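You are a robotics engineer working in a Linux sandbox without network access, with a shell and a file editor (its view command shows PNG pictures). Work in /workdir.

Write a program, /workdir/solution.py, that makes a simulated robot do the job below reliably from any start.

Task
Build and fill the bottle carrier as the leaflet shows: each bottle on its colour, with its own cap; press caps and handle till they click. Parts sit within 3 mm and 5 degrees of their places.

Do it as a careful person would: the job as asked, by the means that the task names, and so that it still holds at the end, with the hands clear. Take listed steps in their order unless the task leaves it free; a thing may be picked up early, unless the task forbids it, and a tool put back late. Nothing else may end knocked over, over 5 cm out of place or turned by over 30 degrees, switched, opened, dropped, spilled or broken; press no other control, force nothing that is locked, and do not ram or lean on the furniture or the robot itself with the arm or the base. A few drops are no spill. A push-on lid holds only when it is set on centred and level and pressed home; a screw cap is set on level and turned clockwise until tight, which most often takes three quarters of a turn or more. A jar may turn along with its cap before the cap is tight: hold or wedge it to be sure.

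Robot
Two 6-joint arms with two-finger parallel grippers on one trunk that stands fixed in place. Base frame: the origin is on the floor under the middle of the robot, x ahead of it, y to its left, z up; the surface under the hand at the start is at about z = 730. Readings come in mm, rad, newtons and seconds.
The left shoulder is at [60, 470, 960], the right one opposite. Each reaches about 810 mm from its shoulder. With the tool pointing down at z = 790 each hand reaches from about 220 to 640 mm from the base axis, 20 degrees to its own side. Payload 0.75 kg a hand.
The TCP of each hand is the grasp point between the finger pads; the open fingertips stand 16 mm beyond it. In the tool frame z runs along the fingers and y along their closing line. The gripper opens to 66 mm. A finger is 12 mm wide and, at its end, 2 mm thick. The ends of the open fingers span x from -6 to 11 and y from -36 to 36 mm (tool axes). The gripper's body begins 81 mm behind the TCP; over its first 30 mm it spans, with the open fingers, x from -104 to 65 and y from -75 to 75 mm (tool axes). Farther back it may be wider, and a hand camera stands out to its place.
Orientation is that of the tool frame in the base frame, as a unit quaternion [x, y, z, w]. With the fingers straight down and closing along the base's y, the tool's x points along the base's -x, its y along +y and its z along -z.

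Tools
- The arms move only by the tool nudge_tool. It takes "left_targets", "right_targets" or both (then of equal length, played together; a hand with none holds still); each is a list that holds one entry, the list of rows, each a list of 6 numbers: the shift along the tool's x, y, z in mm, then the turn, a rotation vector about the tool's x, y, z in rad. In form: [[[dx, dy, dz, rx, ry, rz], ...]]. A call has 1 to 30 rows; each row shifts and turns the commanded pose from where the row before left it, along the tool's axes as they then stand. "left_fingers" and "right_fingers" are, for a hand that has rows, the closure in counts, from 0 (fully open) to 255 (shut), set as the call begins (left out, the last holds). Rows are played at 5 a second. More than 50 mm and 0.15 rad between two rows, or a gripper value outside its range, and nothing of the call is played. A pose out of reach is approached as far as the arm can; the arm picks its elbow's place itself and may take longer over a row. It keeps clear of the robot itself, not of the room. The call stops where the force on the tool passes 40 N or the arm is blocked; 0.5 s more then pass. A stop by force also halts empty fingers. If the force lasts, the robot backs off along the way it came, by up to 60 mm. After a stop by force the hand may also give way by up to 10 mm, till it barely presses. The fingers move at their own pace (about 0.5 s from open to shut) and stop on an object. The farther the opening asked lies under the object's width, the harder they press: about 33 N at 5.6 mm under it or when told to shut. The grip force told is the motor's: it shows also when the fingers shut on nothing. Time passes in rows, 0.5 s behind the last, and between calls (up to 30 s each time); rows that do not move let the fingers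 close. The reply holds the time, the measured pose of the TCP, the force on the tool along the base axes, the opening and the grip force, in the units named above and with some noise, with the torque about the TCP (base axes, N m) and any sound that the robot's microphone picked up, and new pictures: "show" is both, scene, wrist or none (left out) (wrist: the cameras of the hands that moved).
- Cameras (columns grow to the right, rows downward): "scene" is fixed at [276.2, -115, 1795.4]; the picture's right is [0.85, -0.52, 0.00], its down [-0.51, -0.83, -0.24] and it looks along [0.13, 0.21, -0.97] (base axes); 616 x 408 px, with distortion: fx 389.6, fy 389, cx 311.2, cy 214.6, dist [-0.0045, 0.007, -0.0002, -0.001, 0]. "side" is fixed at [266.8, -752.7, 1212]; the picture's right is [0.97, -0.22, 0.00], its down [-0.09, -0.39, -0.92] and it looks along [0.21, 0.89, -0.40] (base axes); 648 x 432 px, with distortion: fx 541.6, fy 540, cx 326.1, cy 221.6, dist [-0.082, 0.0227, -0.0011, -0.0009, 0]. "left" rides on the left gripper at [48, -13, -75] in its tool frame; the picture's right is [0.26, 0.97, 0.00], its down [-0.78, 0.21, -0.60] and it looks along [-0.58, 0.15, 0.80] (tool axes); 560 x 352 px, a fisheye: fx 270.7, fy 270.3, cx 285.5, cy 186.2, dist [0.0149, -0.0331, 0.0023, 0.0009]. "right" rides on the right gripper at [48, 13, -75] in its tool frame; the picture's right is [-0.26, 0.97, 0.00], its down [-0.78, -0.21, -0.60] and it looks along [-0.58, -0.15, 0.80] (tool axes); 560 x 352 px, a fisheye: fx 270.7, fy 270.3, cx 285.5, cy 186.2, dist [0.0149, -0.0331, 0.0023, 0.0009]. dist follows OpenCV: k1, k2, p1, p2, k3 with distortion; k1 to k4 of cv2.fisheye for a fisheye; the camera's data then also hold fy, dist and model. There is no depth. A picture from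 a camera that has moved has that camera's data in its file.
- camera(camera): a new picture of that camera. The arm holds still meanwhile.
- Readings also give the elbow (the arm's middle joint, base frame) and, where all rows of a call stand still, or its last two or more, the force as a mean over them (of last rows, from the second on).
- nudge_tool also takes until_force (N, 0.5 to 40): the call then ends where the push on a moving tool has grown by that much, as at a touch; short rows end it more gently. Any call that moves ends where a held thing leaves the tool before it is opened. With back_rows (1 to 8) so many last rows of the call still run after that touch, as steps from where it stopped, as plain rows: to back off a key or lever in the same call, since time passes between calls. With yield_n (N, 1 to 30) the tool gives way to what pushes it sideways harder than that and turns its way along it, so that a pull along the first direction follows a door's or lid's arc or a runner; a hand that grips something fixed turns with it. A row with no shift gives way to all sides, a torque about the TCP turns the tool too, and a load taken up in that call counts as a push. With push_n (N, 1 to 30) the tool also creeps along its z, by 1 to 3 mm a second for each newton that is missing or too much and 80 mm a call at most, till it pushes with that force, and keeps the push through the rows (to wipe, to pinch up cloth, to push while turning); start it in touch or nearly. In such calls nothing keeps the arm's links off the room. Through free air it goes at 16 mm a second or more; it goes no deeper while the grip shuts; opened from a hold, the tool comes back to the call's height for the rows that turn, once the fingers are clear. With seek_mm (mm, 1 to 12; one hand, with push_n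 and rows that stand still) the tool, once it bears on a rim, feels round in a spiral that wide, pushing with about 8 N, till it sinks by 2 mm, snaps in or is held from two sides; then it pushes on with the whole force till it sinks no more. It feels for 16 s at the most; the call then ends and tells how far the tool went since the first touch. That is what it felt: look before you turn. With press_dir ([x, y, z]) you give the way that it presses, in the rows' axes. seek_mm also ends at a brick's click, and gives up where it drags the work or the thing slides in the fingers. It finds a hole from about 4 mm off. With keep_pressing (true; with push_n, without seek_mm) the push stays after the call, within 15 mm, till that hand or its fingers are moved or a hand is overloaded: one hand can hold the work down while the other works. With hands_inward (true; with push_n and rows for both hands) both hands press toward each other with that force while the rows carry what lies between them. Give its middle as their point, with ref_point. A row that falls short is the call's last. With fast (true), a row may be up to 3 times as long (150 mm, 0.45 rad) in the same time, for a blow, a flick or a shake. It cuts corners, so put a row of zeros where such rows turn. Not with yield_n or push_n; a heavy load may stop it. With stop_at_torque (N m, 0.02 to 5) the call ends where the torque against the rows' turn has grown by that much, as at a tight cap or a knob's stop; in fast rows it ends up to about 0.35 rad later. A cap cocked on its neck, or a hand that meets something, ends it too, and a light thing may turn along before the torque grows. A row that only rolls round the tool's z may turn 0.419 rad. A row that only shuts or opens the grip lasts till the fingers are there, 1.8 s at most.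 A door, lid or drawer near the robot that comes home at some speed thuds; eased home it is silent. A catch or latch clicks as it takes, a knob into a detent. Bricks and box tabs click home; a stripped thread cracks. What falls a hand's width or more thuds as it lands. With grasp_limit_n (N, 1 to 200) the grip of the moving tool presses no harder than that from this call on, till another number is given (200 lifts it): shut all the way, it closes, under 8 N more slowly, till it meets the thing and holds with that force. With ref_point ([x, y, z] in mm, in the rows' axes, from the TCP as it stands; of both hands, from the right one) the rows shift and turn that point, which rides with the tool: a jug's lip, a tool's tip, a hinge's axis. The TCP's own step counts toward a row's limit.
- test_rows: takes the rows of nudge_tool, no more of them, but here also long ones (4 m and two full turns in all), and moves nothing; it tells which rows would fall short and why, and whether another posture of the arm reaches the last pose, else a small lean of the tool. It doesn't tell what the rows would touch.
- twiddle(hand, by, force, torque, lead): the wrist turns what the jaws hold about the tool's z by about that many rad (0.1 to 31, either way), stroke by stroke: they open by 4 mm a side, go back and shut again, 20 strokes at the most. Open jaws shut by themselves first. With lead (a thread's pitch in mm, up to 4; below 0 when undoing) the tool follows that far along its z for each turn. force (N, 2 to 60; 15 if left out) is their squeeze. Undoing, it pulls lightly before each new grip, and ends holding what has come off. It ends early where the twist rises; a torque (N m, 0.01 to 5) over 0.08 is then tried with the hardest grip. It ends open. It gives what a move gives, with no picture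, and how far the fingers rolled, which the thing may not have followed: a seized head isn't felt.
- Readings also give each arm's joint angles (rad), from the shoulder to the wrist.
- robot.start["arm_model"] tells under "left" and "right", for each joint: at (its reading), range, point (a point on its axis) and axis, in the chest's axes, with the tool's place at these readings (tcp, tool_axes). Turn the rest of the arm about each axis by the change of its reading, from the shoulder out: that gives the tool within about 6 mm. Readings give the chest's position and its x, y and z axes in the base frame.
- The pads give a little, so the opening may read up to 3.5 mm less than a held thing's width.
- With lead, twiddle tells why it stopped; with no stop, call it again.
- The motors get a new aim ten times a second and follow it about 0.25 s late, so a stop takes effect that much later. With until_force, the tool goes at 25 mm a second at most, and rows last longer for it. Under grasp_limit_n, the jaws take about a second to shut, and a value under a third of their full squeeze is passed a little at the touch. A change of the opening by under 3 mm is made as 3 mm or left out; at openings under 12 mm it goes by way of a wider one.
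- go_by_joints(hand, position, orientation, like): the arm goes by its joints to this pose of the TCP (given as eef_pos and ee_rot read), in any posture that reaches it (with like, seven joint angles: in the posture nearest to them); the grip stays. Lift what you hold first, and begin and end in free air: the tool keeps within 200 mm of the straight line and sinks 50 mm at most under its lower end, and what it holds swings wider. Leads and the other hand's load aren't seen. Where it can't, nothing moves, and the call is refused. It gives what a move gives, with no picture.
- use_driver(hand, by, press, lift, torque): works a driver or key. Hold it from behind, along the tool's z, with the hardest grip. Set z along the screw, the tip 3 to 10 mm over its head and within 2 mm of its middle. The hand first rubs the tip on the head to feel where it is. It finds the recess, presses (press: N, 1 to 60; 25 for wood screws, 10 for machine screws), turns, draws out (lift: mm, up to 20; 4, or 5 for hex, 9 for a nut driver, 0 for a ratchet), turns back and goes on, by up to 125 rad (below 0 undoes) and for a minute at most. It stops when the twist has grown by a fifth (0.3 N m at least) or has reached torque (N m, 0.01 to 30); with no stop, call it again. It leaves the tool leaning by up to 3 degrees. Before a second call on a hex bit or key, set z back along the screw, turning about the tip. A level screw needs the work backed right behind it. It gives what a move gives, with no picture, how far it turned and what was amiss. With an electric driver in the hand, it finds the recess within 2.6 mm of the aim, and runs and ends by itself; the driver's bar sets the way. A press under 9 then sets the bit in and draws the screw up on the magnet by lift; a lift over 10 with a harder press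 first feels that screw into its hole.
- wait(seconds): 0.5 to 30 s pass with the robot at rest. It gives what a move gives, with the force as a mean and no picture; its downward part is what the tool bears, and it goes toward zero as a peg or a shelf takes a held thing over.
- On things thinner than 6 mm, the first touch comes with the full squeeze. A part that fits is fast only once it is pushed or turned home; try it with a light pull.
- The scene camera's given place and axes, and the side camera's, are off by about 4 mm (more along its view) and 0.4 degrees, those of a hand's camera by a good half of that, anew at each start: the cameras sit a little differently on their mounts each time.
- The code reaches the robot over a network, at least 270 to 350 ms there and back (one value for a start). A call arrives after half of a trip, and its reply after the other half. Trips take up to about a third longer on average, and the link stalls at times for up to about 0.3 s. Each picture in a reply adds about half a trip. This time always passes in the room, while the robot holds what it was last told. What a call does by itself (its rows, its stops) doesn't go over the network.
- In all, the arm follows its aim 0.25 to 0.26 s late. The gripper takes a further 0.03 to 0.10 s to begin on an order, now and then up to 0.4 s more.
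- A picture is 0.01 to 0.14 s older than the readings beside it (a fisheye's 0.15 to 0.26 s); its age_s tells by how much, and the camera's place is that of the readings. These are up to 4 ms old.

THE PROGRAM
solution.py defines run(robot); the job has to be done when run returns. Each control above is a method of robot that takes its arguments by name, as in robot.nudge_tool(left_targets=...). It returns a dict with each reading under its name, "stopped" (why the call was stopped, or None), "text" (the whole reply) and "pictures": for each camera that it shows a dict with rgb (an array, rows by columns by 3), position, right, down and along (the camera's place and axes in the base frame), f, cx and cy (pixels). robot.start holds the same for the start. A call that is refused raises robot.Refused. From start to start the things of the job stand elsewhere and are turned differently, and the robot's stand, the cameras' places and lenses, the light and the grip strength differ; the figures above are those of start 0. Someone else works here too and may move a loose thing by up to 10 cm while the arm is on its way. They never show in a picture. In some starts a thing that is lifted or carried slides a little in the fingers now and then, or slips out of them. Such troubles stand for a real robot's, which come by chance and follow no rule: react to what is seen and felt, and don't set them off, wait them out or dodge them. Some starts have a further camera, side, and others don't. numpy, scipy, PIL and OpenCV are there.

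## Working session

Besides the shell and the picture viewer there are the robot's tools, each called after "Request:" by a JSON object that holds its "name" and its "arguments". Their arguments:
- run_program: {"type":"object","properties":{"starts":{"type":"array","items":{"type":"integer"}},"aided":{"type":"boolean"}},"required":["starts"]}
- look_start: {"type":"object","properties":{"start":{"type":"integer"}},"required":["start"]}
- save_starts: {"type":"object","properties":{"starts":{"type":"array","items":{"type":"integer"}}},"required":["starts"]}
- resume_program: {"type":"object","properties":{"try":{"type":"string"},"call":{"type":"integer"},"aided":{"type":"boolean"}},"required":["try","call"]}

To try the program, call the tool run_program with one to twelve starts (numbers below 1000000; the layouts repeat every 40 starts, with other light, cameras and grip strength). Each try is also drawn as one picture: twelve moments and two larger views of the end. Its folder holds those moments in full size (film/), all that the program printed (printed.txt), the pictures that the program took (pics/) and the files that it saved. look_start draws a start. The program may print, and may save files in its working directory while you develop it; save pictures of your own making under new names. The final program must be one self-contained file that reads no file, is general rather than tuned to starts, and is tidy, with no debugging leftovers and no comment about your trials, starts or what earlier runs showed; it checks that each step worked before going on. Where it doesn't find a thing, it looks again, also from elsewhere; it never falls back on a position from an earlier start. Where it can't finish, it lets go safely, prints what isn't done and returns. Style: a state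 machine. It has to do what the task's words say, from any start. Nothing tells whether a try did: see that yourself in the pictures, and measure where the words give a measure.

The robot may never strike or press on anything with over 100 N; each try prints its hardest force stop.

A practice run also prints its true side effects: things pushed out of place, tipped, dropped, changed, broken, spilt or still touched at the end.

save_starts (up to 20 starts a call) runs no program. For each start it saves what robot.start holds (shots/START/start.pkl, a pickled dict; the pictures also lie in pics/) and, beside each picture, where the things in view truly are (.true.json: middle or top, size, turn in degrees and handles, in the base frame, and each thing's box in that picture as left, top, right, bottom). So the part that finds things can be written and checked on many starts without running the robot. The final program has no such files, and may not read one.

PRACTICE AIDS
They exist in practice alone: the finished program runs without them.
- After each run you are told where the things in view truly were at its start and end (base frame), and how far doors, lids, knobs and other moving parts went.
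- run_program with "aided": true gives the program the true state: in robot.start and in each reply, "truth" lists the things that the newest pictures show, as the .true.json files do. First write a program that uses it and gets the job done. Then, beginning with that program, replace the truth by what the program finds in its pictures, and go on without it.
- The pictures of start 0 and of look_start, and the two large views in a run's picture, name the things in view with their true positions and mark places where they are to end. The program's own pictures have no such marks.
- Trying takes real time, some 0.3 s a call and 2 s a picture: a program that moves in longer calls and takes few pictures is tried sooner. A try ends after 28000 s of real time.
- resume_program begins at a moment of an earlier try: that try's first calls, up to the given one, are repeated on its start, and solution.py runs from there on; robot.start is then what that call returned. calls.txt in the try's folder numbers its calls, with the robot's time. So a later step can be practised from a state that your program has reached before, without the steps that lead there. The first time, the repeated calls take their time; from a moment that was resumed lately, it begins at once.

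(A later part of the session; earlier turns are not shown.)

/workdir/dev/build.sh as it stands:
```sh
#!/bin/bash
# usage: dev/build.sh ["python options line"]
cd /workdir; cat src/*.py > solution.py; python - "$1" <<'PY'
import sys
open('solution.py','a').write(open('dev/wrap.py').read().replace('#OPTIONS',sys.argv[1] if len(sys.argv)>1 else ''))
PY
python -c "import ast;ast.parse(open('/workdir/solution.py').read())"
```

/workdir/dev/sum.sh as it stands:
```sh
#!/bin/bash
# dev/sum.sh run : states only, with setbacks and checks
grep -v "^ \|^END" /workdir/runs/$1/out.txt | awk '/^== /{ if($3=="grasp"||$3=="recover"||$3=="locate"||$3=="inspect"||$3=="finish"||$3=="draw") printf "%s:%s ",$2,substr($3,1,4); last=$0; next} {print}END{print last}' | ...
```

```bash
cd /workdir && sed -n 262,318p src/f_job.py; cat src/d_arm.py
```

```text
                free = tight[0] if len(tight) else count
                if merit - count + free > best[0]:
                    best = merit - count + free, free, arm, hold
        _, count, arm, hold = best
        if count < 3:
            raise Setback("no wall of the carrier is within reach")
        arm.fellow.park()
        arm.fingers(40)
        if not self.close_in(arm, carrier, hold, STIR):
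            arm.back_off(60)
            self.find_carrier(arm)
            return "draw"
        if gap(carrier.pose(), path[0])[0] > 12:
            arm.back_off(60)
            return "draw"
        arm.fingers(0)
        if arm.width > WALL - 4:
            carrier.attach(arm.hand)
            for stretch in np.array_split(np.arange(1, count), -(-count // 13)):
                arm.move(*[shift(z=1) @ path[i] @ inv(carrier.local) for i in stretch], step=20, free=False)
            carrier.attach(None)
        carrier.reset(None, upright(carrier.pose(), TABLE), spread(5, 0.1, 0.05, 3))
        arm.fingers(30)
        arm.back_off(70)
        arm.fingers(Arm.OPEN)
        self.find_carrier(arm)
        return "draw"

    def find_carrier(self, first):
        for arm in (first, first.fellow):
            target = self.carrier.pose()[:3, 3]
            arm.fellow.park()
            if arm.watch(target, heading(target - arm.shoulder), 62, 260):
                view = arm.view()
                if self.track(self.carrier, [view], STIR) or self.search(
                        self.carrier, view, grid((220, 720), (-220, 300), 10, [TABLE], range(0, 360, 10))):
                    return
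        raise Setback("the carrier is not to be found")

    def calibrate(self):
        for arm in self.arms:
            self.circle_carrier(arm, 210)
        return "choose"

    def close_in(self, arm, body, hold, doubt):
        """Brings the open fingers round the body, looking on the way. False if it is not where it was."""
        for distance in (75, 22):
            grasp = body.pose() @ hold
            stop = shift(*(distance * unit(np.array([0, 0, 1.0]) - grasp[:3, 2]))) @ grasp
            if distance == 75:
                arm.travel(arm.raised(stop, 0))
            else:
                arm.move(stop)
            if not self.track(body, self.look(arm, skip=[body]), doubt) or gap(body.pose() @ hold, grasp)[0] > 15:
                return False
        arm.settle(body.pose() @ hold, 1.2)
        return True


# ---------------------------------------------------------------------------------------------------- arms

UPPER_ARM, FOREARM, HAND = np.array([59.5, 0, 300.0]), 300.0, 199.8


class Linkage(Body):
    """The joints of one arm, in the frame of its shoulder. The belief holds the offsets of their readings."""

    DOUBT = np.radians([1, 0.5, 0.5, 3, 2.5, 3.5])

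    def __init__(self, belief, shoulder):
        mounting = Body(belief, "shoulder", local=shift(*shoulder), doubt=spread(4, 2, 0.2))
        super().__init__(belief, "linkage", None, mounting, np.zeros(6), self.DOUBT)
        self.angles, self.latest = np.zeros(6), (None, None)

    def chain(self, angles):
        """The frames of the six joints and the tool."""
        offsets = (0, 0, 0), (0, 0, 0), UPPER_ARM, (0, 0, FOREARM), (0, 0, 0), (0, 0, 0)
        frames = [np.eye(4)]
        for offset, axis, angle in zip(offsets, "zyyzyz", np.degrees(angles)):
            frames.append(frames[-1] @ shift(*offset) @ turn(axis, angle))
        return np.array(frames[1:] + [frames[-1] @ shift(z=HAND)])

    def solve(self, pose):
        """The joint angles for a pose of the tool. The elbow is stretched out where the pose is too far."""
        wrist = apply(pose, (0, 0, -HAND))
        upper, crook = norm(UPPER_ARM), np.arctan2(UPPER_ARM[0], UPPER_ARM[2])
        cosine = (wrist @ wrist - upper ** 2 - FOREARM ** 2) / (2 * upper * FOREARM)
        bend, waist = np.arccos(min(cosine, 1)), np.arctan2(wrist[1], wrist[0])
        lift = (np.arctan2(norm(wrist[:2]), wrist[2]) - crook
                - np.arctan2(FOREARM * np.sin(bend), upper + FOREARM * np.cos(bend)))
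        rest = turn("y", -np.degrees(lift + bend + crook)) @ turn("z", -np.degrees(waist)) @ pose
        return np.array([waist, lift, bend + crook, np.arctan2(rest[1, 2], rest[0, 2]),
                         np.arccos(np.clip(rest[2, 2], -1, 1)), np.arctan2(rest[2, 1], -rest[2, 0])])

    def frames(self):
        """The true frames of the joints and the tool, in the base frame."""
        angles = tuple(self.angles + self.local)
        if angles != self.latest[0]:
            self.latest = angles, self.chain(angles)
        return self.parent.pose() @ self.latest[1]

    def axes(self):
        """The small motion in the base frame for a turn of each joint."""
        return np.array([adjoint(frame)[:, k] for frame, k in zip(self.frames(), (5, 4, 4, 5, 4, 5))]).T

    def pose(self):
        return self.frames()[-1]

    def motions(self):
        out = self.parent.motions()
        out[:, self.span] = self.axes()
        return out

    def corrected(self, step):
        return self.local + step

    def doubt_more(self):
        self.belief.cov[self.span, self.span] += np.diag(np.square(0.06 * self.DOUBT))


class Forearm(Body):
    def __init__(self, belief, linkage):
        shape = Shape()
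        shape.box((-36, -36, -FOREARM - 30), (36, 36, 25))
        super().__init__(belief, "forearm", shape, linkage, np.eye(4))

    def pose(self):
        return self.parent.frames()[3]


def camera_pose(picture):
    pose = shift(*picture["position"])
    pose[:3, :3] = Rotation.from_matrix(np.c_[picture["right"], picture["down"], picture["along"]]).as_matrix()
    return pose


class Setback(Exception):
    """A step did not go as planned."""


class Arm:
    """One arm with its hand and camera. All its poses are true ones, as far as the belief knows."""

    PLAY = spread(0.4, 0.4, 0.1, 0.1)
    STIFFNESS = np.array([170e3, 320e3, 300e3, 35e3, 115e3, 35e3])
    JITTER = np.radians([0.06, 0.15, 0.28, 0.15, 0.15, 0.2])
    LEARNING = np.array([0.4, 0.4, 0.2, 0.2, 0.2, 0.2])
    OPEN = 66.0

    def __init__(self, robot, belief, name, hear):
        self.robot, self.belief, self.name, self.hear = robot, belief, name, hear
        self.side = 1 if name == "left" else -1
        self.shoulder = np.array([60.0, 470.0 * self.side, 960.0])
        self.linkage = Linkage(belief, self.shoulder)
        self.hand = Body(belief, name + " hand", None, self.linkage, np.eye(4), self.PLAY)
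        self.forearm = Forearm(belief, self.linkage)
        self.limbs = self.hand, self.forearm
        self.mount = inv(shift(*self.shoulder) @ self.reading(robot.start)) @ camera_pose(robot.start["pictures"][name])
        self.camera = Body(belief, name, None, self.hand, self.mount, spread(1.4, 2.8, 0.3, 0.3))
        self.eye = View(robot.start["pictures"][name], self.camera)
        self.lags = np.radians([[0.13, 0.37, 0.85, 0.2, 0.2, 0.17], [-0.13, 0.03, 0.0, -0.17, -0.2, -0.17]])
        self.rising = np.ones(6, int)
        self.command = self.reading(robot.start)
        self.opening = self.fellow = self.aim = self.force = None
        self.trim, self.bias = np.zeros(6), np.zeros(3)
        self.passed = self.linkage.angles = self.linkage.solve(self.command)
        self.read(robot.start)

    def reading(self, reply):
        pose = shift(*(reply[self.name + "_eef_pos"] - self.shoulder))
        pose[:3, :3] = Rotation.from_quat(reply[self.name + "_ee_rot"]).as_matrix()
        return pose

    def follow(self, reading):
        """Takes in a new reading of the tool. What the offsets leave unexplained changes as the arm moves."""
        before = self.linkage.pose()
        self.linkage.angles = self.linkage.solve(reading)
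        distance, angle = gap(before, self.linkage.pose())
        kept = np.exp(-distance / 150 - angle / 25)
        self.hand.local = screw(kept * unscrew(self.hand.local))
        self.belief.cov[self.hand.span] *= kept
        self.belief.cov[:, self.hand.span] *= kept
        self.hand.loosen(self.PLAY * np.sqrt(1 - kept ** 2))

    def read(self, reply):
        self.follow(self.reading(reply))
        self.width = reply[self.name + "_grip_width"]
        self.hand.shape = gripper_shape(round(self.width * 2) / 2)

    def call(self, control, **arguments):
        """Uses a control of the robot. The resting arm creeps, so both take in the reply."""
        reply = getattr(self.robot, control)(**arguments)
        self.read(reply)
        self.fellow.read(reply)
        self.force = reply[self.name + "_force"][2]
        self.hear(reply["text"])
        return reply

    def pose(self):
        return self.hand.pose()

    def pads(self):
        """The tool's axes at the place where the fingers pinch."""
        return self.pose() @ shift(2.5, 0, 14)

    def view(self):
        picture = self.robot.camera(camera=self.name)["pictures"][self.name]
        self.follow(shift(*-self.shoulder) @ camera_pose(picture) @ inv(self.mount))
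        return View(picture, self.camera)

    def joints(self, pose):
        """The readings at which the hand is truly at the pose."""
        return self.linkage.solve(inv(self.linkage.parent.pose()) @ pose @ inv(self.hand.local)) - self.linkage.local

    @contextmanager
    def imagine(self, pose):
        """Lets the belief have the hand at the pose for a while."""
        angles, self.linkage.angles = self.linkage.angles, self.joints(pose)
        try:
            yield
        finally:
            self.linkage.angles = angles

    def room(self, poses, width=None, skip=()):
        """The clearance of the forearm, the hand and what it carries at each of the poses."""
        movers = [(self.hand.shape if width is None else gripper_shape(width), np.eye(4))]
        movers += [(body.shape, inv(self.pose()) @ body.pose()) for body in self.belief.solids(skip)
                   if body.rides(self.hand)]
        skip = [*skip, *self.limbs, *(body for body in self.belief.bodies if body.rides(self.hand))]
        forearms = [self.linkage.parent.pose() @ self.linkage.chain(self.joints(pose) + self.linkage.local)[3]
                    for pose in poses]
        return np.minimum(self.belief.clearance(movers, poses, skip),
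                          self.belief.clearance([(self.forearm.shape, np.eye(4))], forearms, skip))

    def facing(self, target, yaw, elevation, distance):
        """The pose in which the camera looks at the target, past the tips of the fingers."""
        tool = pointing((0, 0, 0), yaw, 71 - elevation)
        sight = apply(turn("z", yaw) @ turn("y", elevation), (distance, 0, 0))
        return shift(*(target - sight - apply(tool, self.camera.local[:3, 3]))) @ tool

    def strain(self, pose):
        """How awkward the pose is for the arm: about 0 to 1, and infinite where it is out of reach."""
        waist, lift, elbow, twist, wrist, roll = np.degrees(self.joints(pose))
        if abs(waist) > 80 or not (34 < elbow < 160 and lift < 68 and abs(twist) < 120 and 18 < wrist < 120 and abs(roll) < 165):
            return np.inf
        return (max(0, 68 - elbow) / 32) ** 2 + (twist / 120) ** 2 + (roll / 180) ** 2 + (max(0, 40 - wrist) / 30) ** 2

    def raised(self, pose, height):
        """The pose lifted to a height, and drawn in as far as the arm needs for that."""
        pose = shift(z=max(0, height - pose[2, 3])) @ pose
        while norm(reach := apply(pose, (0, 0, -HAND)) - self.shoulder) > 590 and norm(reach[:2]) > 100:
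            pose = shift(*(-5 * unit(reach[:2]))) @ pose
        return pose

    def tool(self, angles):
        """Where the hand truly is at these readings."""
        return self.linkage.parent.pose() @ self.linkage.chain(angles + self.linkage.local)[-1] @ self.hand.local

    def sweep(self, a, b):
        """Poses from a to b with all joints turning evenly."""
        first, last = self.joints(a), self.joints(b)
        count = int(max(abs(last - first) @ [650, 550, 400, 150, 220, 0] / 42, np.degrees(abs(last - first).max()) / 7,
                        gap(a, b)[1] / 7)) + 1
        return [self.tool(angles) for angles in np.linspace(first, last, count + 1)[1:]]

    def path(self, poses, step=35.0):
        """Poses to pass in even steps, with a gentle start and end."""
        way = [poses[0]] + [pose for a, b in pairwise(poses) for pose in between(a, b, step)]
        for _ in range(2):
            for index in (-1, 1):
                a, b = (way[-1], way[-2]) if index < 0 else way[:2]
                if max(gap(a, b) / np.array([8, 2])) > 1:
                    way.insert(index, a @ screw(0.35 * unscrew(inv(a) @ b)))
        return way[1:]

    def lag(self, angles):
        """How far each joint comes to rest from its aim, after falling and after rising. The shoulder's lag grows
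        with the weight that it bears."""
        elbow = apply(turn("y", np.degrees(angles[1])), UPPER_ARM)[0]
        moment = 0.02 * elbow + 0.0114 * FOREARM * np.sin(angles[1] + angles[2])
        return self.lags + moment * np.radians([[0, 0.22, 0, 0, 0, 0], [0, 0.03, 0, 0, 0, 0]])

    def anchor(self):
        """Sets the commanded pose afresh, to where it keeps the arm as it stands."""
        angles = self.linkage.angles - self.lag(self.linkage.angles).mean(0)
        self.command = self.linkage.chain(angles)[-1]
        like = np.insert(angles * [-self.side, 1, 1, -self.side, 1, -self.side], 2, 0)
        orientation = Rotation.from_matrix(self.command[:3, :3]).as_quat()
        position = self.command[:3, 3] + self.shoulder
        try:
            self.call("go_by_joints", hand=self.name, position=position.tolist(), orientation=orientation.tolist(),
                      like=like.tolist())
        except self.robot.Refused:
            self.command = self.linkage.chain(self.linkage.angles)[-1]

    def play(self, rows, **options):
        for first in range(0, len(rows), 30):
            reply = self.call("nudge_tool", **{self.name + "_targets": [rows[first:first + 30]]}, **options)
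            if reply["stopped"]:
                self.anchor()
                raise Setback(f"the {self.name} arm was stopped: {reply['stopped']}")
            if "out of reach" in reply["text"]:
                self.anchor()
                if np.any(rows):
                    raise Setback(f"the {self.name} arm fell short")

    def drive(self, *poses, step=8.0, push=0.0):
        """Goes on from the last aim through the poses. Each joint is led by the lag that friction gives it in the
        way that it turns, and by what it yields to the force with which the fingertips are to push down."""
        force = np.array([0, 0, -push])
        wrench = np.r_[force, np.cross(apply(self.pose(), (0, 0, 17)), force)]
        lead = self.linkage.axes().T @ wrench / self.STIFFNESS
        rows = []
        for pose in self.path([self.aim, *poses], step):
            angles = self.joints(pose) + self.trim
            turning = abs(angles - self.passed) > self.JITTER
            self.rising = np.where(turning, angles > self.passed, self.rising)
            self.passed = np.where(turning, angles, self.passed)
            command = self.linkage.chain(angles - self.lag(angles)[self.rising, range(6)] + lead)[-1]
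            distance, angle = gap(self.command, command)
            for left in range(int(max(distance / 48, angle / 8.3)) + 1, 0, -1):
                row = unscrew(inv(self.command) @ command) / left
                rows.append(row.tolist())
                self.command = self.command @ screw(row)
        self.aim = poses[-1]
        self.play(rows)

    def move(self, *poses, step=35.0, free=True):
        """Goes from where the hand is through the poses. In free air the lags are learnt."""
        self.aim, self.passed, self.trim = self.pose(), self.linkage.angles, np.zeros(6)
        turned = abs(self.joints(poses[-1]) - self.linkage.angles) > 0.015
        self.drive(*poses, step=step)
        if free:
            if max(gap(self.pose(), self.aim) / np.array([20, 4])) > 1:
                self.anchor()
                raise Setback(f"the {self.name} arm did not get where it was sent")
            surprise = self.linkage.angles - self.joints(self.aim)
            self.lags[self.rising, range(6)] += turned * np.clip(surprise, -0.008, 0.008) * self.LEARNING

    def miss(self, point=(0, 0, 17)):
        return apply(self.pose(), point) - apply(self.aim, point)

    def steer(self, point):
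        """Trims the next moves so that a point of the hand gets over its place. A slight turn about the wrist does
        that with the least backlash."""
        wrist = apply(self.aim, (0, 0, -HAND))
        lever, step = apply(self.aim, point) - wrist, -0.9 * self.miss(point)
        step[2] = -step[:2] @ lever[:2] / lever[2]
        swing = shift(*wrist) @ screw([0, 0, 0, *np.cross(lever, step) / (lever @ lever)]) @ shift(*-wrist)
        self.trim = self.trim + self.joints(swing @ self.aim) - self.joints(self.aim)

    def refine(self, tolerance, point=(0, 0, 17)):
        """Corrects till a point of the hand is that nearly over or under its place."""
        for attempt in range(6):
            *aside, above = self.miss(point)
            high = above > 2
            if norm(aside) < tolerance + 0.1 * attempt and not high:
                return
            self.steer(point)
            if high:
                self.trim = self.trim + self.joints(shift(z=-0.7 * above) @ self.aim) - self.joints(self.aim)
            self.drive(self.aim)
        if norm(np.maximum(self.miss(point), [-np.inf, -np.inf, 0])) > 5:
            raise Setback(f"something is in the way of the {self.name} hand")

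    def settle(self, pose, tolerance, point=(0, 0, 17)):
        self.move(pose)
        self.refine(tolerance, point)

    def unload(self):
        """Takes back the push, without lifting the hand."""
        self.aim = shift(z=self.miss()[2]) @ self.aim
        self.passed = self.joints(self.aim) + self.trim
        self.drive(self.aim)

    def route(self, goal):
        """Poses that take the hand to the goal over whatever is in between, or none if there is no such way."""
        start = self.pose()
        ends = self.room([start, goal])
        if ends[1] < 0:
            return []
        needed = 18 if gap(start, goal)[0] > 70 else min(18, *ends - 2)
        if self.room(crossing := self.sweep(start, goal)).min() >= needed:
            return crossing
        for height in max(start[2, 3], goal[2, 3]) + np.arange(0, 260, 20):
            up, over = self.raised(start, height), self.raised(goal, height)
            if (self.room(crossing := self.sweep(up, over)).min() >= needed
                    and self.room(between(over, goal, 20)).min() > min(ends[1] - 3, 10)
                    and self.room(between(start, up, 20)).min() > min(ends[0], 0) - 3):
                return [up, *crossing, goal]
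        return []

    def go(self, goal):
        """Takes the hand to the goal if the way is free."""
        if way := self.route(goal):
            self.move(*way, step=45)
        return bool(way)

    def travel(self, goal):
        """Takes the hand to the goal, and the other arm out of the way if need be."""
        if not (self.go(goal) or self.fellow.park() and self.go(goal)):
            raise Setback(f"the {self.name} arm has no free way")

    def back_off(self, height):
        self.move(self.raised(self.pose(), self.pose()[2, 3] + height))

    def park(self):
        home = pointing((300, 330 * self.side, 1000), -30 * self.side)
        return gap(self.pose(), home)[0] > 20 and self.go(home)

    def watch(self, target, yaw, elevation, distance):
        """Points the camera at the target, from as near to this side as the arm has room."""
        for extra, swing in product((0, 40, 80), (0, -15, 15, -30, 30, -50, 50)):
            pose = self.facing(target, yaw + swing, elevation, distance + extra)
            if self.strain(pose) < 2 and self.room([pose], self.OPEN)[0] > 30 and self.go(pose):
                self.fingers(self.OPEN)
                return True
        return False

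    def fingers(self, width, force=200):
        if width == self.opening:
            return
        self.opening = width
        closure = int(np.clip((self.OPEN - width) / 0.259, 0, 255))
        self.play([[0.0] * 6] * 2, **{self.name + "_fingers": closure, "grasp_limit_n": force})
```

```bash
cd /workdir && cat src/a_geometry.py src/b_shapes.py
```

```text
"""Builds and fills the bottle carrier with two arms.

The arms' readings are a few degrees off, so one Kalman filter holds the joint offsets, the camera mounts and the
poses of all things, and every picture refines it by fitting the things' edges. A state machine draws the carrier to
where both arms reach it and then takes the parts through the leaflet's steps, checking each before it goes on.
Lengths are in mm, angles in degrees unless they are joint angles, and poses are 4 x 4 matrices.
"""
import re
from contextlib import contextmanager
from functools import lru_cache
from itertools import pairwise, product

import cv2
import numpy as np
from scipy.spatial import ConvexHull
from scipy.spatial.transform import Rotation

TABLE = 730.0
COLOURS = ("red", "orange", "yellow", "green", "blue", "purple")
HUES = {"red": (0, 10), "orange": (26, 9), "yellow": (54, 10), "green": (138, 28), "blue": (216, 14),
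        "purple": (265, 16), "wood": (31, 12)}
inv = np.linalg.inv
norm = np.linalg.norm


# ---------------------------------------------------------------------------------------------------- poses

def shift(x=0.0, y=0.0, z=0.0):
    pose = np.eye(4)
    pose[:3, 3] = x, y, z
    return pose


def turn(axis, degrees):
    i, j = {"x": (1, 2), "y": (2, 0), "z": (0, 1)}[axis]
    pose = np.eye(4)
    pose[i, i] = pose[j, j] = np.cos(np.radians(degrees))
    pose[j, i] = np.sin(np.radians(degrees))
    pose[i, j] = -pose[j, i]
    return pose


def screw(step):
    """The pose of a shift and a rotation vector."""
    pose = shift(*step[:3])
    pose[:3, :3] = cv2.Rodrigues(np.array(step[3:], float))[0]
    return pose


def unscrew(pose):
    return np.r_[pose[:3, 3], Rotation.from_matrix(pose[:3, :3]).as_rotvec()]


def apply(pose, points):
    return np.asarray(points, float) @ pose[:3, :3].T + pose[:3, 3]


def adjoint(pose):
    """Takes a small motion in the pose's own axes to the same motion in its parent's."""
    out = np.zeros((6, 6))
    out[:3, :3] = out[3:, 3:] = pose[:3, :3]
    out[:3, 3:] = np.cross(pose[:3, 3], pose[:3, :3].T).T
    return out


def unit(vectors):
    return vectors / (norm(vectors, axis=-1, keepdims=True) + 1e-12)


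def wrap(degrees):
    return (degrees + 180) % 360 - 180


def heading(vector):
    return np.degrees(np.arctan2(vector[1], vector[0]))


def slant(pose):
    """How far the pose's z axis leans from straight up."""
    return np.degrees(np.arccos(np.clip(pose[2, 2], -1, 1)))


def gap(a, b):
    """The distance and the angle between two poses."""
    step = unscrew(inv(a) @ b)
    return norm(step[:3]), np.degrees(norm(step[3:]))


def between(a, b, step):
    """Poses on the straight way from a to b."""
    distance, angle = gap(a, b)
    count = int(max(distance / step, angle / min(7.5, step / 2))) + 1
    return [a @ screw(unscrew(inv(a) @ b) * (i + 1) / count) for i in range(count)]


def spread(xy=0.0, z=0.0, tilt=0.0, yaw=0.0):
    return np.array([xy, xy, z, *np.radians([tilt, tilt, yaw])])


def pointing(point, yaw, tilt=0.0):
    """The tool at a point with its fingers down, leaning so that they point towards the heading yaw."""
    return shift(*point) @ turn("z", yaw) @ turn("y", 180 - tilt)


def fingertips(point, yaw, tilt=0.0):
    """Like pointing, with the middle of the fingertips at the point."""
    return pointing(point, yaw, tilt) @ shift(-2.5, 0, -16.9)


def upright(pose, height):
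    """The pose stood upright at a height."""
    return shift(*pose[:2, 3], height) @ turn("z", heading(pose[:3, 0]))


# ---------------------------------------------------------------------------------------------------- shapes

def circle(centre, radius, count):
    angles = (np.arange(count) + 0.5) * 2 * np.pi / count
    return np.asarray(centre, float) + radius * np.c_[np.cos(angles), np.sin(angles), 0 * angles]


def along(a, b, step, trim=1.5):
    """Points on a line, as fractions of it."""
    length = norm(np.subtract(b, a))
    count = max(2, round(length / step))
    trim = min(trim / length, 0.25)
    return trim + (np.arange(count)[:, None] + 0.5) / count * (1 - 2 * trim)


class Shape:
    """What a thing shows in a picture (edges, outlines of round parts, colours) and the convex solids it fills."""

    def __init__(self, colour=None):
        self.colour = colour
        self.edges = np.zeros((0, 9))
        self.tubes = np.zeros((0, 8))
        self.planes = np.zeros((0, 4))
        self.starts = []
        self.skin = np.zeros((0, 3))
        self.patches = []

    def line(self, a, b, step=5.0):
        run = np.subtract(b, a, dtype=float)
        points = a + along(a, b, step) * run
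        self.edges = np.r_[self.edges, np.c_[points, np.tile(unit(run), (len(points), 1)), 0 * points]]

    def loop(self, corners, step=5.0):
        for a, b in zip(corners, np.roll(corners, 1, 0)):
            self.line(a, b, step)

    def ring(self, centre, radius, count=24, rounded=False):
        """A circular edge. A rounded one shows only on its far side."""
        points = circle(centre, radius, count)
        outward = (points - centre) / radius
        self.edges = np.r_[self.edges, np.c_[points, np.cross([0, 0, 1], outward), rounded * outward]]

    def tube(self, a, b, radius_a, radius_b, step=5.0):
        run = np.subtract(b, a, dtype=float)
        t = along(a, b, step, 0.5)
        rows = np.c_[a + t * run, np.tile(unit(run), (len(t), 1)), radius_a + t * (radius_b - radius_a),
                     0 * t + (radius_b - radius_a) / norm(run)]
        self.tubes = np.r_[self.tubes, rows]

    def solid(self, corners):
        corners = np.asarray(corners, float)
        hull = ConvexHull(corners)
        self.starts.append(len(self.planes))
        self.planes = np.r_[self.planes, np.unique(hull.equations.round(4), axis=0)]
        pairs = {tuple(sorted(pair)) for face in hull.simplices for pair in zip(face, np.roll(face, 1))}
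        skin = [corners]
        for a, b in corners[np.array(sorted(pairs))]:
            skin.append(np.linspace(a, b, min(int(norm(b - a) / 14), 20) + 2)[1:-1])
        skin = np.vstack(skin)
        self.skin = np.r_[self.skin, skin[np.unique(np.round(skin / 4), axis=0, return_index=True)[1]]]

    def box(self, low, high):
        self.solid(list(product(*zip(low, high))))

    def barrel(self, x, y, profile):
        self.solid(np.vstack([circle((x, y, z), radius, 12) for z, radius in profile]))

    def patch(self, colour, points, weight):
        """Points that show the colour, or with a negative weight points that should not."""
        self.patches.append((colour, np.asarray(points, float), weight))

    def outline(self, eye):
        """Points on the edges as seen from the eye, and the edges' directions there."""
        centre, axis, radius, slope = self.tubes[:, :3], self.tubes[:, 3:6], self.tubes[:, 6:7], self.tubes[:, 7:]
        rise = ((eye - centre) * axis).sum(1, keepdims=True)
        toward = eye - centre - rise * axis
        cosine = (radius + slope * rise) / (norm(toward, axis=1, keepdims=True) + 1e-9)
        seen = abs(cosine[:, 0]) < 0.9
        sideways = np.cross(axis, unit(toward)) * np.sqrt(np.maximum(1 - cosine ** 2, 0))
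        edges = self.edges[((eye - self.edges[:, :3]) * self.edges[:, 6:]).sum(1) <= 0]
        points, directions = [edges[:, :3]], [edges[:, 3:6]]
        for side in (-1, 1):
            outward = cosine * unit(toward) + side * sideways
            points.append((centre + radius * outward)[seen])
            directions.append(unit(axis + slope * outward)[seen])
        return np.vstack(points), np.vstack(directions)

    def hides(self, eye, points, margin):
        """Which points lie behind the solids, grown by the margin."""
        at_eye = self.planes[:, :3] @ eye + self.planes[:, 3] - margin
        change = (points - eye) @ self.planes[:, :3].T + 1e-9
        crossing = -at_eye / change
        enter = np.maximum.reduceat(np.where(change < 0, crossing, 0), self.starts, axis=1)
        leave = np.minimum.reduceat(np.where(change > 0, crossing, 1), self.starts, axis=1)
        return ((enter < np.minimum(leave, 1)) & (enter > 0)).any(1)

    def bounds(self):
        middle = (self.skin.min(0) + self.skin.max(0)) / 2
        return middle, norm(self.skin - middle, axis=1).max()

    def distance(self, points):
        """A lower bound of each point's distance from the solids."""
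        heights = points @ self.planes[:, :3].T + self.planes[:, 3]
        return np.maximum.reduceat(heights, self.starts, axis=-1).min(-1)


def rectangle(x, y, z):
    return np.array([(x[0], y[0], z), (x[1], y[0], z), (x[1], y[1], z), (x[0], y[1], z)], float)


def field(x, y, z, count):
    return [(a, b, z) for a in np.linspace(*x, count[0]) for b in np.linspace(*y, count[1])]


FLOOR, WALL_TOP, WALL_X, WALL_Y, WALL = 7.2, 49.7, 94.0, 64.0, 7.6
DOTS = {colour: (64.0 * (i % 3 - 1), 33.0 if i < 3 else -33.0) for i, colour in enumerate(COLOURS)}
SOCKET_X = 110.5


def carrier_shape():
    """The origin is under the middle of the dots, x is the long way and the plate's holder is at -y."""
    shape = Shape()
    x, y = WALL_X + WALL, WALL_Y + WALL
    for z in (FLOOR, WALL_TOP):
        shape.loop(rectangle((-WALL_X, WALL_X), (-WALL_Y, WALL_Y), z), 6)
    for z in (0, WALL_TOP):
        shape.loop(rectangle((-x, x), (-y, y), z), 6)
    for corner in rectangle((-x, x), (-y, y), 0):
        shape.line(corner, corner + [0, 0, WALL_TOP])
    for colour, dot in DOTS.items():
        shape.ring((*dot, FLOOR), 16.9)
        shape.patch(colour, circle((*dot, FLOOR), 9, 5), 1 / 6)
        shape.patch(colour, circle((*dot, FLOOR), 25, 6), -1 / 9)
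    shape.patch("wood", field((-32, 32), (-33, 33), FLOOR, (2, 3)), 0.2)
    shape.box((-x, -y, 0), (x, y, FLOOR))
    shape.box((-28, -81, 7), (28, -y, 37))
    for side in (-1, 1):
        shape.box((-x, side * WALL_Y, 0), (x, side * y, WALL_TOP))
        shape.box((side * WALL_X, -y, 0), (side * x, y, WALL_TOP))
        shape.ring((side * SOCKET_X, 0, 50), 9, 16)
        shape.barrel(side * SOCKET_X, 0, [(15, 9), (50, 9)])
    return shape


def board_shape(length, thickness, height, slots=(), slot_span=(0, 0)):
    """The origin is the middle of the lower edge."""
    shape = Shape()
    x, y = (-length / 2, length / 2), (-thickness / 2, thickness / 2)
    for z in (0, height):
        shape.loop(rectangle(x, y, z), 4)
    for corner in rectangle(x, y, 0):
        shape.line(corner, corner + [0, 0, height], 3)
    for slot in slots:
        shape.edges = shape.edges[(abs(shape.edges[:, 0] - slot) > 7) | (abs(shape.edges[:, 2] - slot_span[0]) > 30)]
        for side, face in product((-3, 3), y):
            shape.line((slot + side, face, slot_span[0]), (slot + side, face, slot_span[1]), 4)
    shape.box((x[0], y[0], 0), (x[1], y[1], height))
    return shape


BOTTLE = ((0, 25.0), (78, 25.05), (83, 24.0), (88, 21.4), (96, 16.4))
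NECK_RADIUS, BOTTLE_TOP = 13.5, 106.0


def bottle_shape(colour):
    shape = Shape(colour)
    for (low, low_radius), (high, high_radius) in pairwise(BOTTLE):
        shape.tube((0, 0, low), (0, 0, high), low_radius, high_radius, 4)
    shape.tube((0, 0, 97), (0, 0, BOTTLE_TOP - 2), NECK_RADIUS, NECK_RADIUS, 2.5)
    shape.ring((0, 0, 0), 25, 32)
    shape.ring((0, 0, BOTTLE[-1][0]), BOTTLE[-1][1], 16)
    shape.ring((0, 0, BOTTLE_TOP), 12.4, 24, rounded=True)
    shape.ring((0, 0, BOTTLE_TOP), 11, 28)
    shape.barrel(0, 0, BOTTLE)
    shape.barrel(0, 0, [(95, NECK_RADIUS), (BOTTLE_TOP - 2, NECK_RADIUS), (BOTTLE_TOP - 0.2, 12.4)])
    inside = [circle((0, 0, z), radius, 6) for z, radius in ((25, 18), (50, 18), (78, 18), (98, 10))]
    shape.patch(colour, np.vstack(inside), 1)
    shape.patch(colour, np.r_[circle((0, 0, 115), 45, 8), circle((0, 0, -5), 45, 8)], -0.8)
    return shape


CAP_RADIUS, CAP_TOP = 17.3, 15.5


def cap_shape(colour):
    shape = Shape(colour)
    shape.ring((0, 0, CAP_TOP - 0.1), 16.7, 40, rounded=True)
    shape.ring((0, 0, 0), CAP_RADIUS - 0.2, 32)
    shape.tube((0, 0, 0), (0, 0, CAP_TOP - 1), CAP_RADIUS, CAP_RADIUS, 3)
    shape.barrel(0, 0, [(0, CAP_RADIUS), (CAP_TOP - 2, CAP_RADIUS), (CAP_TOP - 0.1, 16.7)])
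    shape.patch(colour, np.r_[circle((0, 0, CAP_TOP), 12, 8), circle((0, 0, 5), 12, 8)], 1)
    shape.patch(colour, circle((0, 0, 8), 30, 12), -1)
    return shape


HANDLE_HEIGHT = 148.0


def handle_shape():
    """The origin is midway between the ends of the legs."""
    shape = Shape()
    rod, bend, grip = 3.7, 27.0, 9.4
    arc = np.radians(np.linspace(0, 90, 5))
    for side in (-1, 1):
        knee = np.c_[side * (SOCKET_X - bend + bend * np.cos(arc)), 0 * arc, HANDLE_HEIGHT - bend + bend * np.sin(arc)]
        for a, b in pairwise([(side * SOCKET_X, 0, 0), *knee, (side * 50, 0, HANDLE_HEIGHT)]):
            shape.tube(a, b, rod, rod)
            shape.solid([np.add(end, corner) for end in (a, b) for corner in np.r_[np.eye(3), -np.eye(3)] * rod])
    shape.tube((-46, 0, HANDLE_HEIGHT), (46, 0, HANDLE_HEIGHT), grip, grip, 4)
    shape.solid([(x, u, HANDLE_HEIGHT + v) for x in (-50, 50) for u, v, _ in circle((0, 0, 0), grip, 8)])
    shape.patch("wood", field((-40, 40), (0, 0), HANDLE_HEIGHT, (7, 1)), 0.3)
    return shape


TRAY_FLOOR, TRAY_RIM = 6.0, 13.8


def tray_shape(x, y, colour=None):
    shape = Shape(colour)
    shape.loop(rectangle(x, y, TRAY_RIM), 6)
    corner_gap = norm(shape.edges[:, None, :3] - rectangle(x, y, TRAY_RIM), axis=2).min(1)
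    shape.edges = shape.edges[corner_gap > 12]
    shape.box((x[0] + 3, y[0] + 3, 0), (x[1] - 3, y[1] - 3, TRAY_FLOOR - 2.5))
    for end, inward in ((0, 4), (1, -4)):
        shape.box((x[end], y[0], 4), (x[end] + inward, y[1], TRAY_RIM))
        shape.box((x[0], y[end], 4), (x[1], y[end] + inward, TRAY_RIM))
    return shape


def kit_shape():
    """The blue tray. The origin is under the middle of the long divider."""
    shape = tray_shape((-128.5, 128.5), (-144, 82.5), "blue")
    shape.patch("blue", field((-115, 115), (-132, 70), TRAY_FLOOR, (7, 7)), 1)
    shape.patch("blue", np.r_[field((-145, 145), (-135, 75), TRAY_FLOOR, (2, 6)),
                              field((-120, 120), (-160, 100), TRAY_FLOOR, (6, 2))], -1)
    for side in (-1, 1):
        shape.barrel(side * SOCKET_X, 54.5, [(5, 9), (31, 9)])
    return shape


def room_shape():
    """The table, the robot's own stand and the leaflet that leans beyond the work."""
    shape = Shape()
    shape.box((-500, -1000, TABLE - 300), (1000, 1000, TABLE - 2.5))
    shape.box((-500, -700, TABLE - 1), (178, 700, 833))
    shape.solid([(x, y, z) for y in (-700, 700) for x, z in ((712, TABLE), (1000, TABLE), (860, TABLE + 300))])
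    shape.skin = shape.skin[:1]
    return shape


@lru_cache(maxsize=None)
def gripper_shape(width):
    """The hand in the tool frame, with the finger edges that its own camera sees."""
    shape = Shape()
    for side in (-1, 1):
        def finger(x, y, z):
            return x, side * (width / 2 + y), z
        shape.line(finger(-2.6, 0.15, 15), finger(-19.6, 4.95, -31), 3)
        shape.line(finger(7.8, 3.75, 15), finger(14, 17.25, -16), 3)
        shape.line(finger(-1.6, 0.15, 16.9), finger(6.8, 0.15, 16.9), 1.5)
        shape.tube(finger(19.25, 17, -48.15), finger(19.25, 25, -48.15), 7.4, 7.4, 2)
        sections = ((16.9, -2, 7.4, 0, 2.5), (-33, -20.4, 17.3, 5.2, 24.5), (-72, -30, 17, 7, 27))
        shape.solid([finger(x, y, z) for z, x0, x1, y0, y1 in sections for x in (x0, x1) for y in (y0, y1)])
        shape.solid([finger(19.25 + u, y, -48.15 + v) for u, v, _ in circle((0, 0, 0), 7.4, 8) for y in (6, 27)])
    shape.box((-22, -76, -97), (22, 76, -72))
    shape.box((-118, -26, -136), (-40, 26, -92))
    shape.box((-40, -35, -215), (35, 35, -97))
    shape.box((22, -24, -90), (63, 24, -68))
    return shape
```

```bash
cd /workdir && cat src/c_belief.py; cat dev/sum2.sh; dev/build.sh
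```

```text
# ---------------------------------------------------------------------------------------------------- belief

class Body:
    """A rigid thing, placed relative to its parent. It owns six entries of the belief."""

    def __init__(self, belief, name, shape=None, parent=None, local=None, doubt=None):
        self.belief, self.name, self.shape, self.parent = belief, name, shape, parent
        self.local = local
        self.span = belief.add(self, spread() if doubt is None else doubt)

    @property
    def known(self):
        return self.local is not None

    def pose(self):
        return self.parent.pose() @ self.local if self.parent else self.local

    def rides(self, other):
        return self.parent is not None and (self.parent is other or self.parent.rides(other))

    def load(self):
        """The body and all that rides on it."""
        return [body for body in self.belief.solids() if body is self or body.rides(self)]

    def pieces(self):
        """The bodies whose edges together tell where this one is."""
        return [self]

    def motions(self):
        """The small motion of the body in the base frame for each entry of the belief."""
        out = self.parent.motions() if self.parent else np.zeros((6, len(self.belief.cov)))
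        out[:, self.span] += adjoint(self.pose())
        return out

    def corrected(self, step):
        return self.local @ screw(step)

    def loosen(self, doubt, axes=None):
        """Allows that the body has moved a little, along and about its own axes or the given ones."""
        lever = (np.eye(6) if axes is None else adjoint(inv(self.pose()) @ axes)) * doubt
        self.belief.cov[self.span, self.span] += lever @ lever.T

    def reset(self, parent, local, doubt):
        """Forgets what was known of the body's place."""
        self.parent, self.local = parent, local
        self.belief.cov[self.span] = self.belief.cov[:, self.span] = 0
        self.loosen(doubt)

    def attach(self, parent):
        """Leaves the body where it is, to move with another parent from now on."""
        pose, motions = self.pose(), self.motions()
        self.parent, self.local = parent, inv(parent.pose()) @ pose if parent else pose
        change = np.eye(len(self.belief.cov))
        change[self.span] = adjoint(inv(pose)) @ (motions - parent.motions() if parent else motions)
        self.belief.cov = change @ self.belief.cov @ change.T


class View:
    """A picture, made ready for finding edges and colours in it."""

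    def __init__(self, picture, camera):
        self.lens, self.camera = picture, camera
        rgb = picture["rgb"].astype(np.float32)
        self.image = cv2.GaussianBlur(rgb * (190 / np.percentile(rgb.max(2), 85)), (0, 0), 0.6)
        self.hsv = cv2.cvtColor(self.image, cv2.COLOR_RGB2HSV)
        dx, dy = cv2.Sobel(self.image, -1, 1, 0) / 8, cv2.Sobel(self.image, -1, 0, 1) / 8
        xx, xy, yy = (dx * dx).sum(2), (dx * dy).sum(2), (dy * dy).sum(2)
        self.grain = np.dstack([xx - yy, 2 * xy]) / (xx + yy + 60)[..., None]
        self.maps = {}

    def project(self, points):
        """Pixels of points given in the camera's own axes."""
        x, y, z = np.moveaxis(points, -1, 0)
        k = self.lens["dist"]
        if self.lens["model"] == "fisheye":
            radius = np.hypot(x, y) + 1e-9
            angle = np.minimum(np.arctan2(radius, z), 1.45)
            scale = angle * np.polyval([*k[3::-1], 1], angle ** 2) / radius
            u, v = x * scale, y * scale
        else:
            x, y = np.clip([x, y] / np.maximum(z, 1), -1.5, 1.5)
            square = x * x + y * y
            scale = np.polyval([k[4], k[1], k[0], 1], square)
            u = x * scale + 2 * k[2] * x * y + k[3] * (square + 2 * x * x)
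            v = y * scale + 2 * k[3] * x * y + k[2] * (square + 2 * y * y)
        return np.stack([self.lens["f"] * u + self.lens["cx"], self.lens["fy"] * v + self.lens["cy"]], -1)

    def pixels(self, points):
        return self.project(apply(inv(self.camera.pose()), points))

    def slopes(self, points):
        """How the points' pixels move with a small motion in the base frame: n x 2 x 6."""
        moved = self.pixels(points[:, None] + np.r_[np.zeros((1, 3)), 0.05 * np.eye(3)])
        slope = (moved[:, 1:] - moved[:, :1]).swapaxes(1, 2) / 0.05
        return np.concatenate([slope, np.cross(points[:, None], slope)], 2)

    def inside(self, pixels):
        height, width = self.image.shape[:2]
        framed = ((pixels > 3) & (pixels < [width - 4, height - 4])).all(-1)
        if self.lens["model"] == "fisheye":
            framed &= norm(pixels - [self.lens["cx"], self.lens["cy"]], axis=-1) < self.lens["f"]
        return framed

    def colour(self, name):
        """The saturation of the pixels that have this hue."""
        if name not in self.maps:
            hue, width = HUES[name]
            match = np.exp(-0.5 * (wrap(self.hsv[..., 0] - hue) / width) ** 2)
            self.maps[name] = match * self.hsv[..., 1] * np.clip(self.hsv[..., 2] / 25 - 1, 0, 1)
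        return self.maps[name]

    def directions(self, blur):
        """Edges as vectors of twice their normal's angle, smeared so wide."""
        if blur not in self.maps:
            self.maps[blur] = cv2.GaussianBlur(self.grain, (0, 0), blur) * np.hypot(1, blur / 1.5)
        return self.maps[blur]

    def nearest_edges(self, pixels, normals, reach):
        """For each pixel the offset along its normal of the best edge within reach, and that edge's strength."""
        offsets = np.arange(-reach - 1, reach + 1.01, 0.5)
        across = pixels[:, None] + offsets[:, None] * normals[:, None]
        tangents = normals[:, None, ::-1] * [1, -1]
        profile = sum(sample(self.image, across + side * tangents, cv2.INTER_CUBIC) for side in (-1.5, 0, 1.5)) / 3
        strength = norm(profile[:, 2:] - profile[:, :-2], axis=2)
        before, here, after = strength[:, :-2], strength[:, 1:-1], strength[:, 2:]
        offsets = offsets[2:-2]
        merit = np.where((here >= before) & (here > after), np.sqrt(here) * np.exp(-(offsets / reach) ** 2), 0)
        best = np.arange(len(pixels)), merit.argmax(1)
        fraction = 0.25 * (before - after)[best] / np.minimum((before - 2 * here + after)[best], -1e-6)
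        return offsets[best[1]] + np.clip(fraction, -0.5, 0.5), np.where(merit[best] > 0, here[best], 0)


def sample(image, pixels, method=cv2.INTER_LINEAR):
    return cv2.remap(image, pixels.astype(np.float32), None, method)


class Sighting:
    """The edges and colour patches of one body that one view should show."""

    def __init__(self, view, body):
        self.view, self.body = view, body
        pose, eye = body.pose(), view.camera.pose()[:3, 3]
        points, directions = body.shape.outline(apply(inv(pose), eye))
        shown = body.belief.visible(view, apply(pose, points), body)
        pixels = view.pixels(apply(pose, points))
        tangents = view.pixels(apply(pose, points + directions)) - pixels
        shown &= norm(tangents, axis=1) > 0.3 * view.lens["f"] / norm(apply(pose, points) - eye, axis=1)
        self.points, self.normals = points[shown], unit(tangents[shown])[:, ::-1] * [1, -1]
        self.patches = []
        for colour, points, weight in body.shape.patches:
            shown = body.belief.visible(view, apply(pose, points), body, solid=False)
            if shown.any():
                self.patches.append((colour, points[shown], weight / len(points)))

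    def motions(self):
        return self.body.motions() - self.view.camera.motions()

    def pixels(self, points, motions=None):
        """Where the points show, also after each of some small motions."""
        points = apply(self.body.pose(), points)
        pixels = self.view.pixels(points)
        if motions is None:
            return pixels
        return pixels + (motions @ self.view.slopes(points).reshape(-1, 6).T).reshape(len(motions), -1, 2)

    def merit(self, motions, blur):
        """How well the picture agrees with the body after each of the small motions."""
        x, y = self.normals.T
        found = sample(self.view.directions(blur), self.pixels(self.points, motions))
        total = (found * np.c_[x * x - y * y, 2 * x * y]).sum(2).mean(1)
        for colour, points, weight in self.patches:
            total += weight * sample(self.view.colour(colour), self.pixels(points, motions)).sum(1)
        return total

    def hue(self):
        """How well the picture shows the colour that the body is known by."""
        for colour, points, weight in self.patches:
            if colour == self.body.shape.colour and weight > 0:
                return sample(self.view.colour(colour), self.pixels(points)[None]).mean()
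        return 1.0


class Belief:
    """All bodies and the joint covariance of the errors in their poses."""

    def __init__(self):
        self.bodies = []
        self.cov = np.zeros((0, 0))
        self.random = np.random.default_rng(0)

    def add(self, body, doubt):
        span = slice(len(self.cov), len(self.cov) + 6)
        self.bodies.append(body)
        self.cov = np.pad(self.cov, (0, 6))
        self.cov[span, span] = np.diag(np.square(doubt))
        return span

    def solids(self, skip=()):
        return [body for body in self.bodies if body.shape and body.known and body not in skip]

    def visible(self, view, points, owner, solid=True):
        """Which points of a body the view shows, clear of the outlines of other bodies."""
        shown = view.inside(view.pixels(points))
        eye = view.camera.pose()[:3, 3]
        for body in self.solids(() if solid else (owner,)):
            if shown.any():
                back = inv(body.pose())
                margin = -0.4 if body is owner else 1.2
                shown[shown] = ~body.shape.hides(apply(back, eye), apply(back, points[shown]), margin)
        return shown

    def exposure(self, body, view):
        """The share of the body that is in the picture with nothing else before it."""
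        core = 0.7 * body.shape.skin + 0.3 * body.shape.skin.mean(0)
        return self.visible(view, apply(body.pose(), core), body, solid=False).mean()

    def save(self):
        return self.cov.copy(), [(body.parent, body.local) for body in self.bodies]

    def restore(self, saved):
        self.cov = saved[0].copy()
        for body, (parent, local) in zip(self.bodies, saved[1]):
            body.parent, body.local = parent, local

    def correct(self, step):
        for body in self.bodies:
            if body.known:
                body.local = body.corrected(step[body.span])

    def likeliest(self, sightings):
        """Draws errors from the belief and narrows them down to the one that best explains the pictures."""
        motions = np.vstack([sighting.motions() for sighting in sightings])
        scale = np.tile([1, 1, 1, 200, 200, 200], len(sightings))[:, None]
        variances, axes = np.linalg.eigh((scale * motions) @ self.cov @ (scale * motions).T)
        keep = variances > 1e-3
        basis = self.cov @ (scale * motions).T @ axes[:, keep] / np.sqrt(variances[keep])
        draws = self.random.standard_normal((1500, keep.sum()))
        shares = np.sqrt([len(sighting.points) for sighting in sightings])
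        for _ in range(7):
            moves = np.split(draws @ (motions @ basis).T, len(sightings), 1)
            width = max(np.median(norm(s.pixels(s.points[::5], m[:50]).std(0), axis=1))
                        for s, m in zip(sightings, moves))
            blur = 6.0 if width > 16 else 3.5 if width > 7 else 2.0 if width > 3 else 1.0
            merit = np.average([s.merit(m, blur) for s, m in zip(sightings, moves)], 0, shares)
            elite = draws[np.argsort(0.004 * (draws ** 2).sum(1) - merit)[:25]]
            if width < 1.5:
                break
            noise = self.random.standard_normal((500, len(elite))) @ (elite - elite.mean(0)) / len(elite) ** 0.5
            draws = np.r_[elite, elite[self.random.integers(10, size=500)] + 0.6 * noise]
        return basis @ elite[:5].mean(0)

    def observe(self, body, views, least=0.45):
        """Fits the body to the pictures. Returns the share of its edges that matched; a poor fit changes nothing."""
        def sight():
            return [s for s in (Sighting(*pair) for pair in product(views, body.pieces())) if len(s.points) >= 12]

        saved, sightings = self.save(), sight()
        if not sightings:
            return None
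        total = self.likeliest(sightings)
        self.correct(total)
        for reach in (4.0, 3.0, 2.0, 1.5):
            if reach > 2:
                sightings = sight() or sightings
            matches = []
            for s in sightings:
                pixels = s.pixels(s.points)
                offsets, strength = s.view.nearest_edges(pixels, s.normals, reach)
                matches.append((pixels + offsets[:, None] * s.normals, np.clip(strength / 8 - 0.3, 0, 1)))
            for _ in range(2):
                information, pull, hits = 0, 0, []
                for s, (targets, trust) in zip(sightings, matches):
                    points = apply(s.body.pose(), s.points)
                    pixels = s.view.pixels(points)
                    misses = ((targets - pixels) * s.normals).sum(1)
                    rows = (s.view.slopes(points) * s.normals[..., None]).sum(1)
                    noise = 0.4 ** 2 + 0.25 ** 2 * (rows[:, :3] ** 2).sum(1)
                    weights = trust / (1 + (3 * misses / reach) ** 2) / noise * min(1, 40 / len(points))
                    bias = np.c_[0.2 * s.normals, 0.003 * ((pixels - pixels.mean(0)) * s.normals).sum(1)]
                    terms = np.c_[rows, misses]
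                    shared = bias.T * weights @ terms
                    sums = terms.T * weights @ terms - shared.T @ inv(bias.T * weights @ bias + np.eye(3)) @ shared
                    motions = s.motions()
                    information = information + motions.T @ sums[:6, :6] @ motions
                    pull = pull + motions.T @ sums[:6, 6]
                    hits.append((abs(misses) < 0.9) & (trust > 0.15))
                cov = np.linalg.solve(np.eye(len(total)) + self.cov @ information, self.cov)
                step = cov @ (pull + information @ total) - total
                self.correct(step)
                total += step
        self.cov = (cov + cov.T) / 2
        quality = np.concatenate(hits).mean() * min(1, max(s.hue() for s in sightings) / 0.25)
        if quality < least:
            self.restore(saved)
        return quality

    def candidates(self, body, view, poses, count):
        """The few of many poses at which the picture's colours suit the body best and nothing else is."""
        def placed(points):
            return np.einsum("kij,nj->kni", poses[:, :3, :3], points) + poses[:, None, :3, 3]

        def suits(colour, points):
            pixels = view.pixels(placed(points))
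            return np.concatenate([sample(smooth[colour], block) for block in np.array_split(pixels, 8)]).mean(1)

        smooth = {colour: cv2.GaussianBlur(view.colour(colour), (0, 0), 2) for colour, _, _ in body.shape.patches}
        middle = body.shape.skin.mean(0)[None]
        poses = poses[self.visible(view, placed(middle)[:, 0], body, solid=False)]
        if len(poses) < 8:
            return []
        merit = sum(weight * suits(colour, points) for colour, points, weight in body.shape.patches)
        marks, found = placed(body.shape.skin[:: len(body.shape.skin) // 4]), []
        while len(found) < count and merit.max() > 0.1:
            found.append(poses[merit.argmax()])
            merit[norm(marks - marks[merit.argmax()], axis=2).max(1) < 30] = 0
        return found

    def discover(self, body, view, pose, doubt):
        """Puts the body where a picture roughly shows it, which ties its errors to those of that camera."""
        body.reset(None, pose, doubt)
        rows = view.slopes(apply(pose, body.shape.skin)).reshape(-1, 6) @ (body.motions() - view.camera.motions())
        information = rows.T @ rows / len(rows) * 6 / 5.0 ** 2
        self.cov = np.linalg.solve(np.eye(len(self.cov)) + self.cov @ information, self.cov)

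    def clearance(self, movers, poses, skip=()):
        """The least distance from the other bodies of shapes that ride on a frame, for each pose of that frame."""
        least = np.full(len(poses), 60.0)
        for shape, offset in movers:
            middle, radius = shape.bounds()
            for body in self.solids(skip):
                relative = inv(body.pose()) @ np.asarray(poses) @ offset
                near = body.shape.distance(relative[:, :3] @ np.r_[middle, 1]) < radius + least
                for i in np.flatnonzero(near):
                    least[i] = min(least[i], body.shape.distance(apply(relative[i], shape.skin)).min(),
                                   shape.distance(apply(inv(relative[i]), body.shape.skin)).min())
        return least
#!/bin/bash
# only the irregular events of a run
/workdir/dev/sum.sh $1 ${2:-150} | grep -v "^[0-9:draw ]*:gras [a-z ]* True False \[[^]]*\] $" | grep -v "^[0-9]*:gras [a-z]* cap True False" | grep -v "^[a-z]* cap True True" 
```

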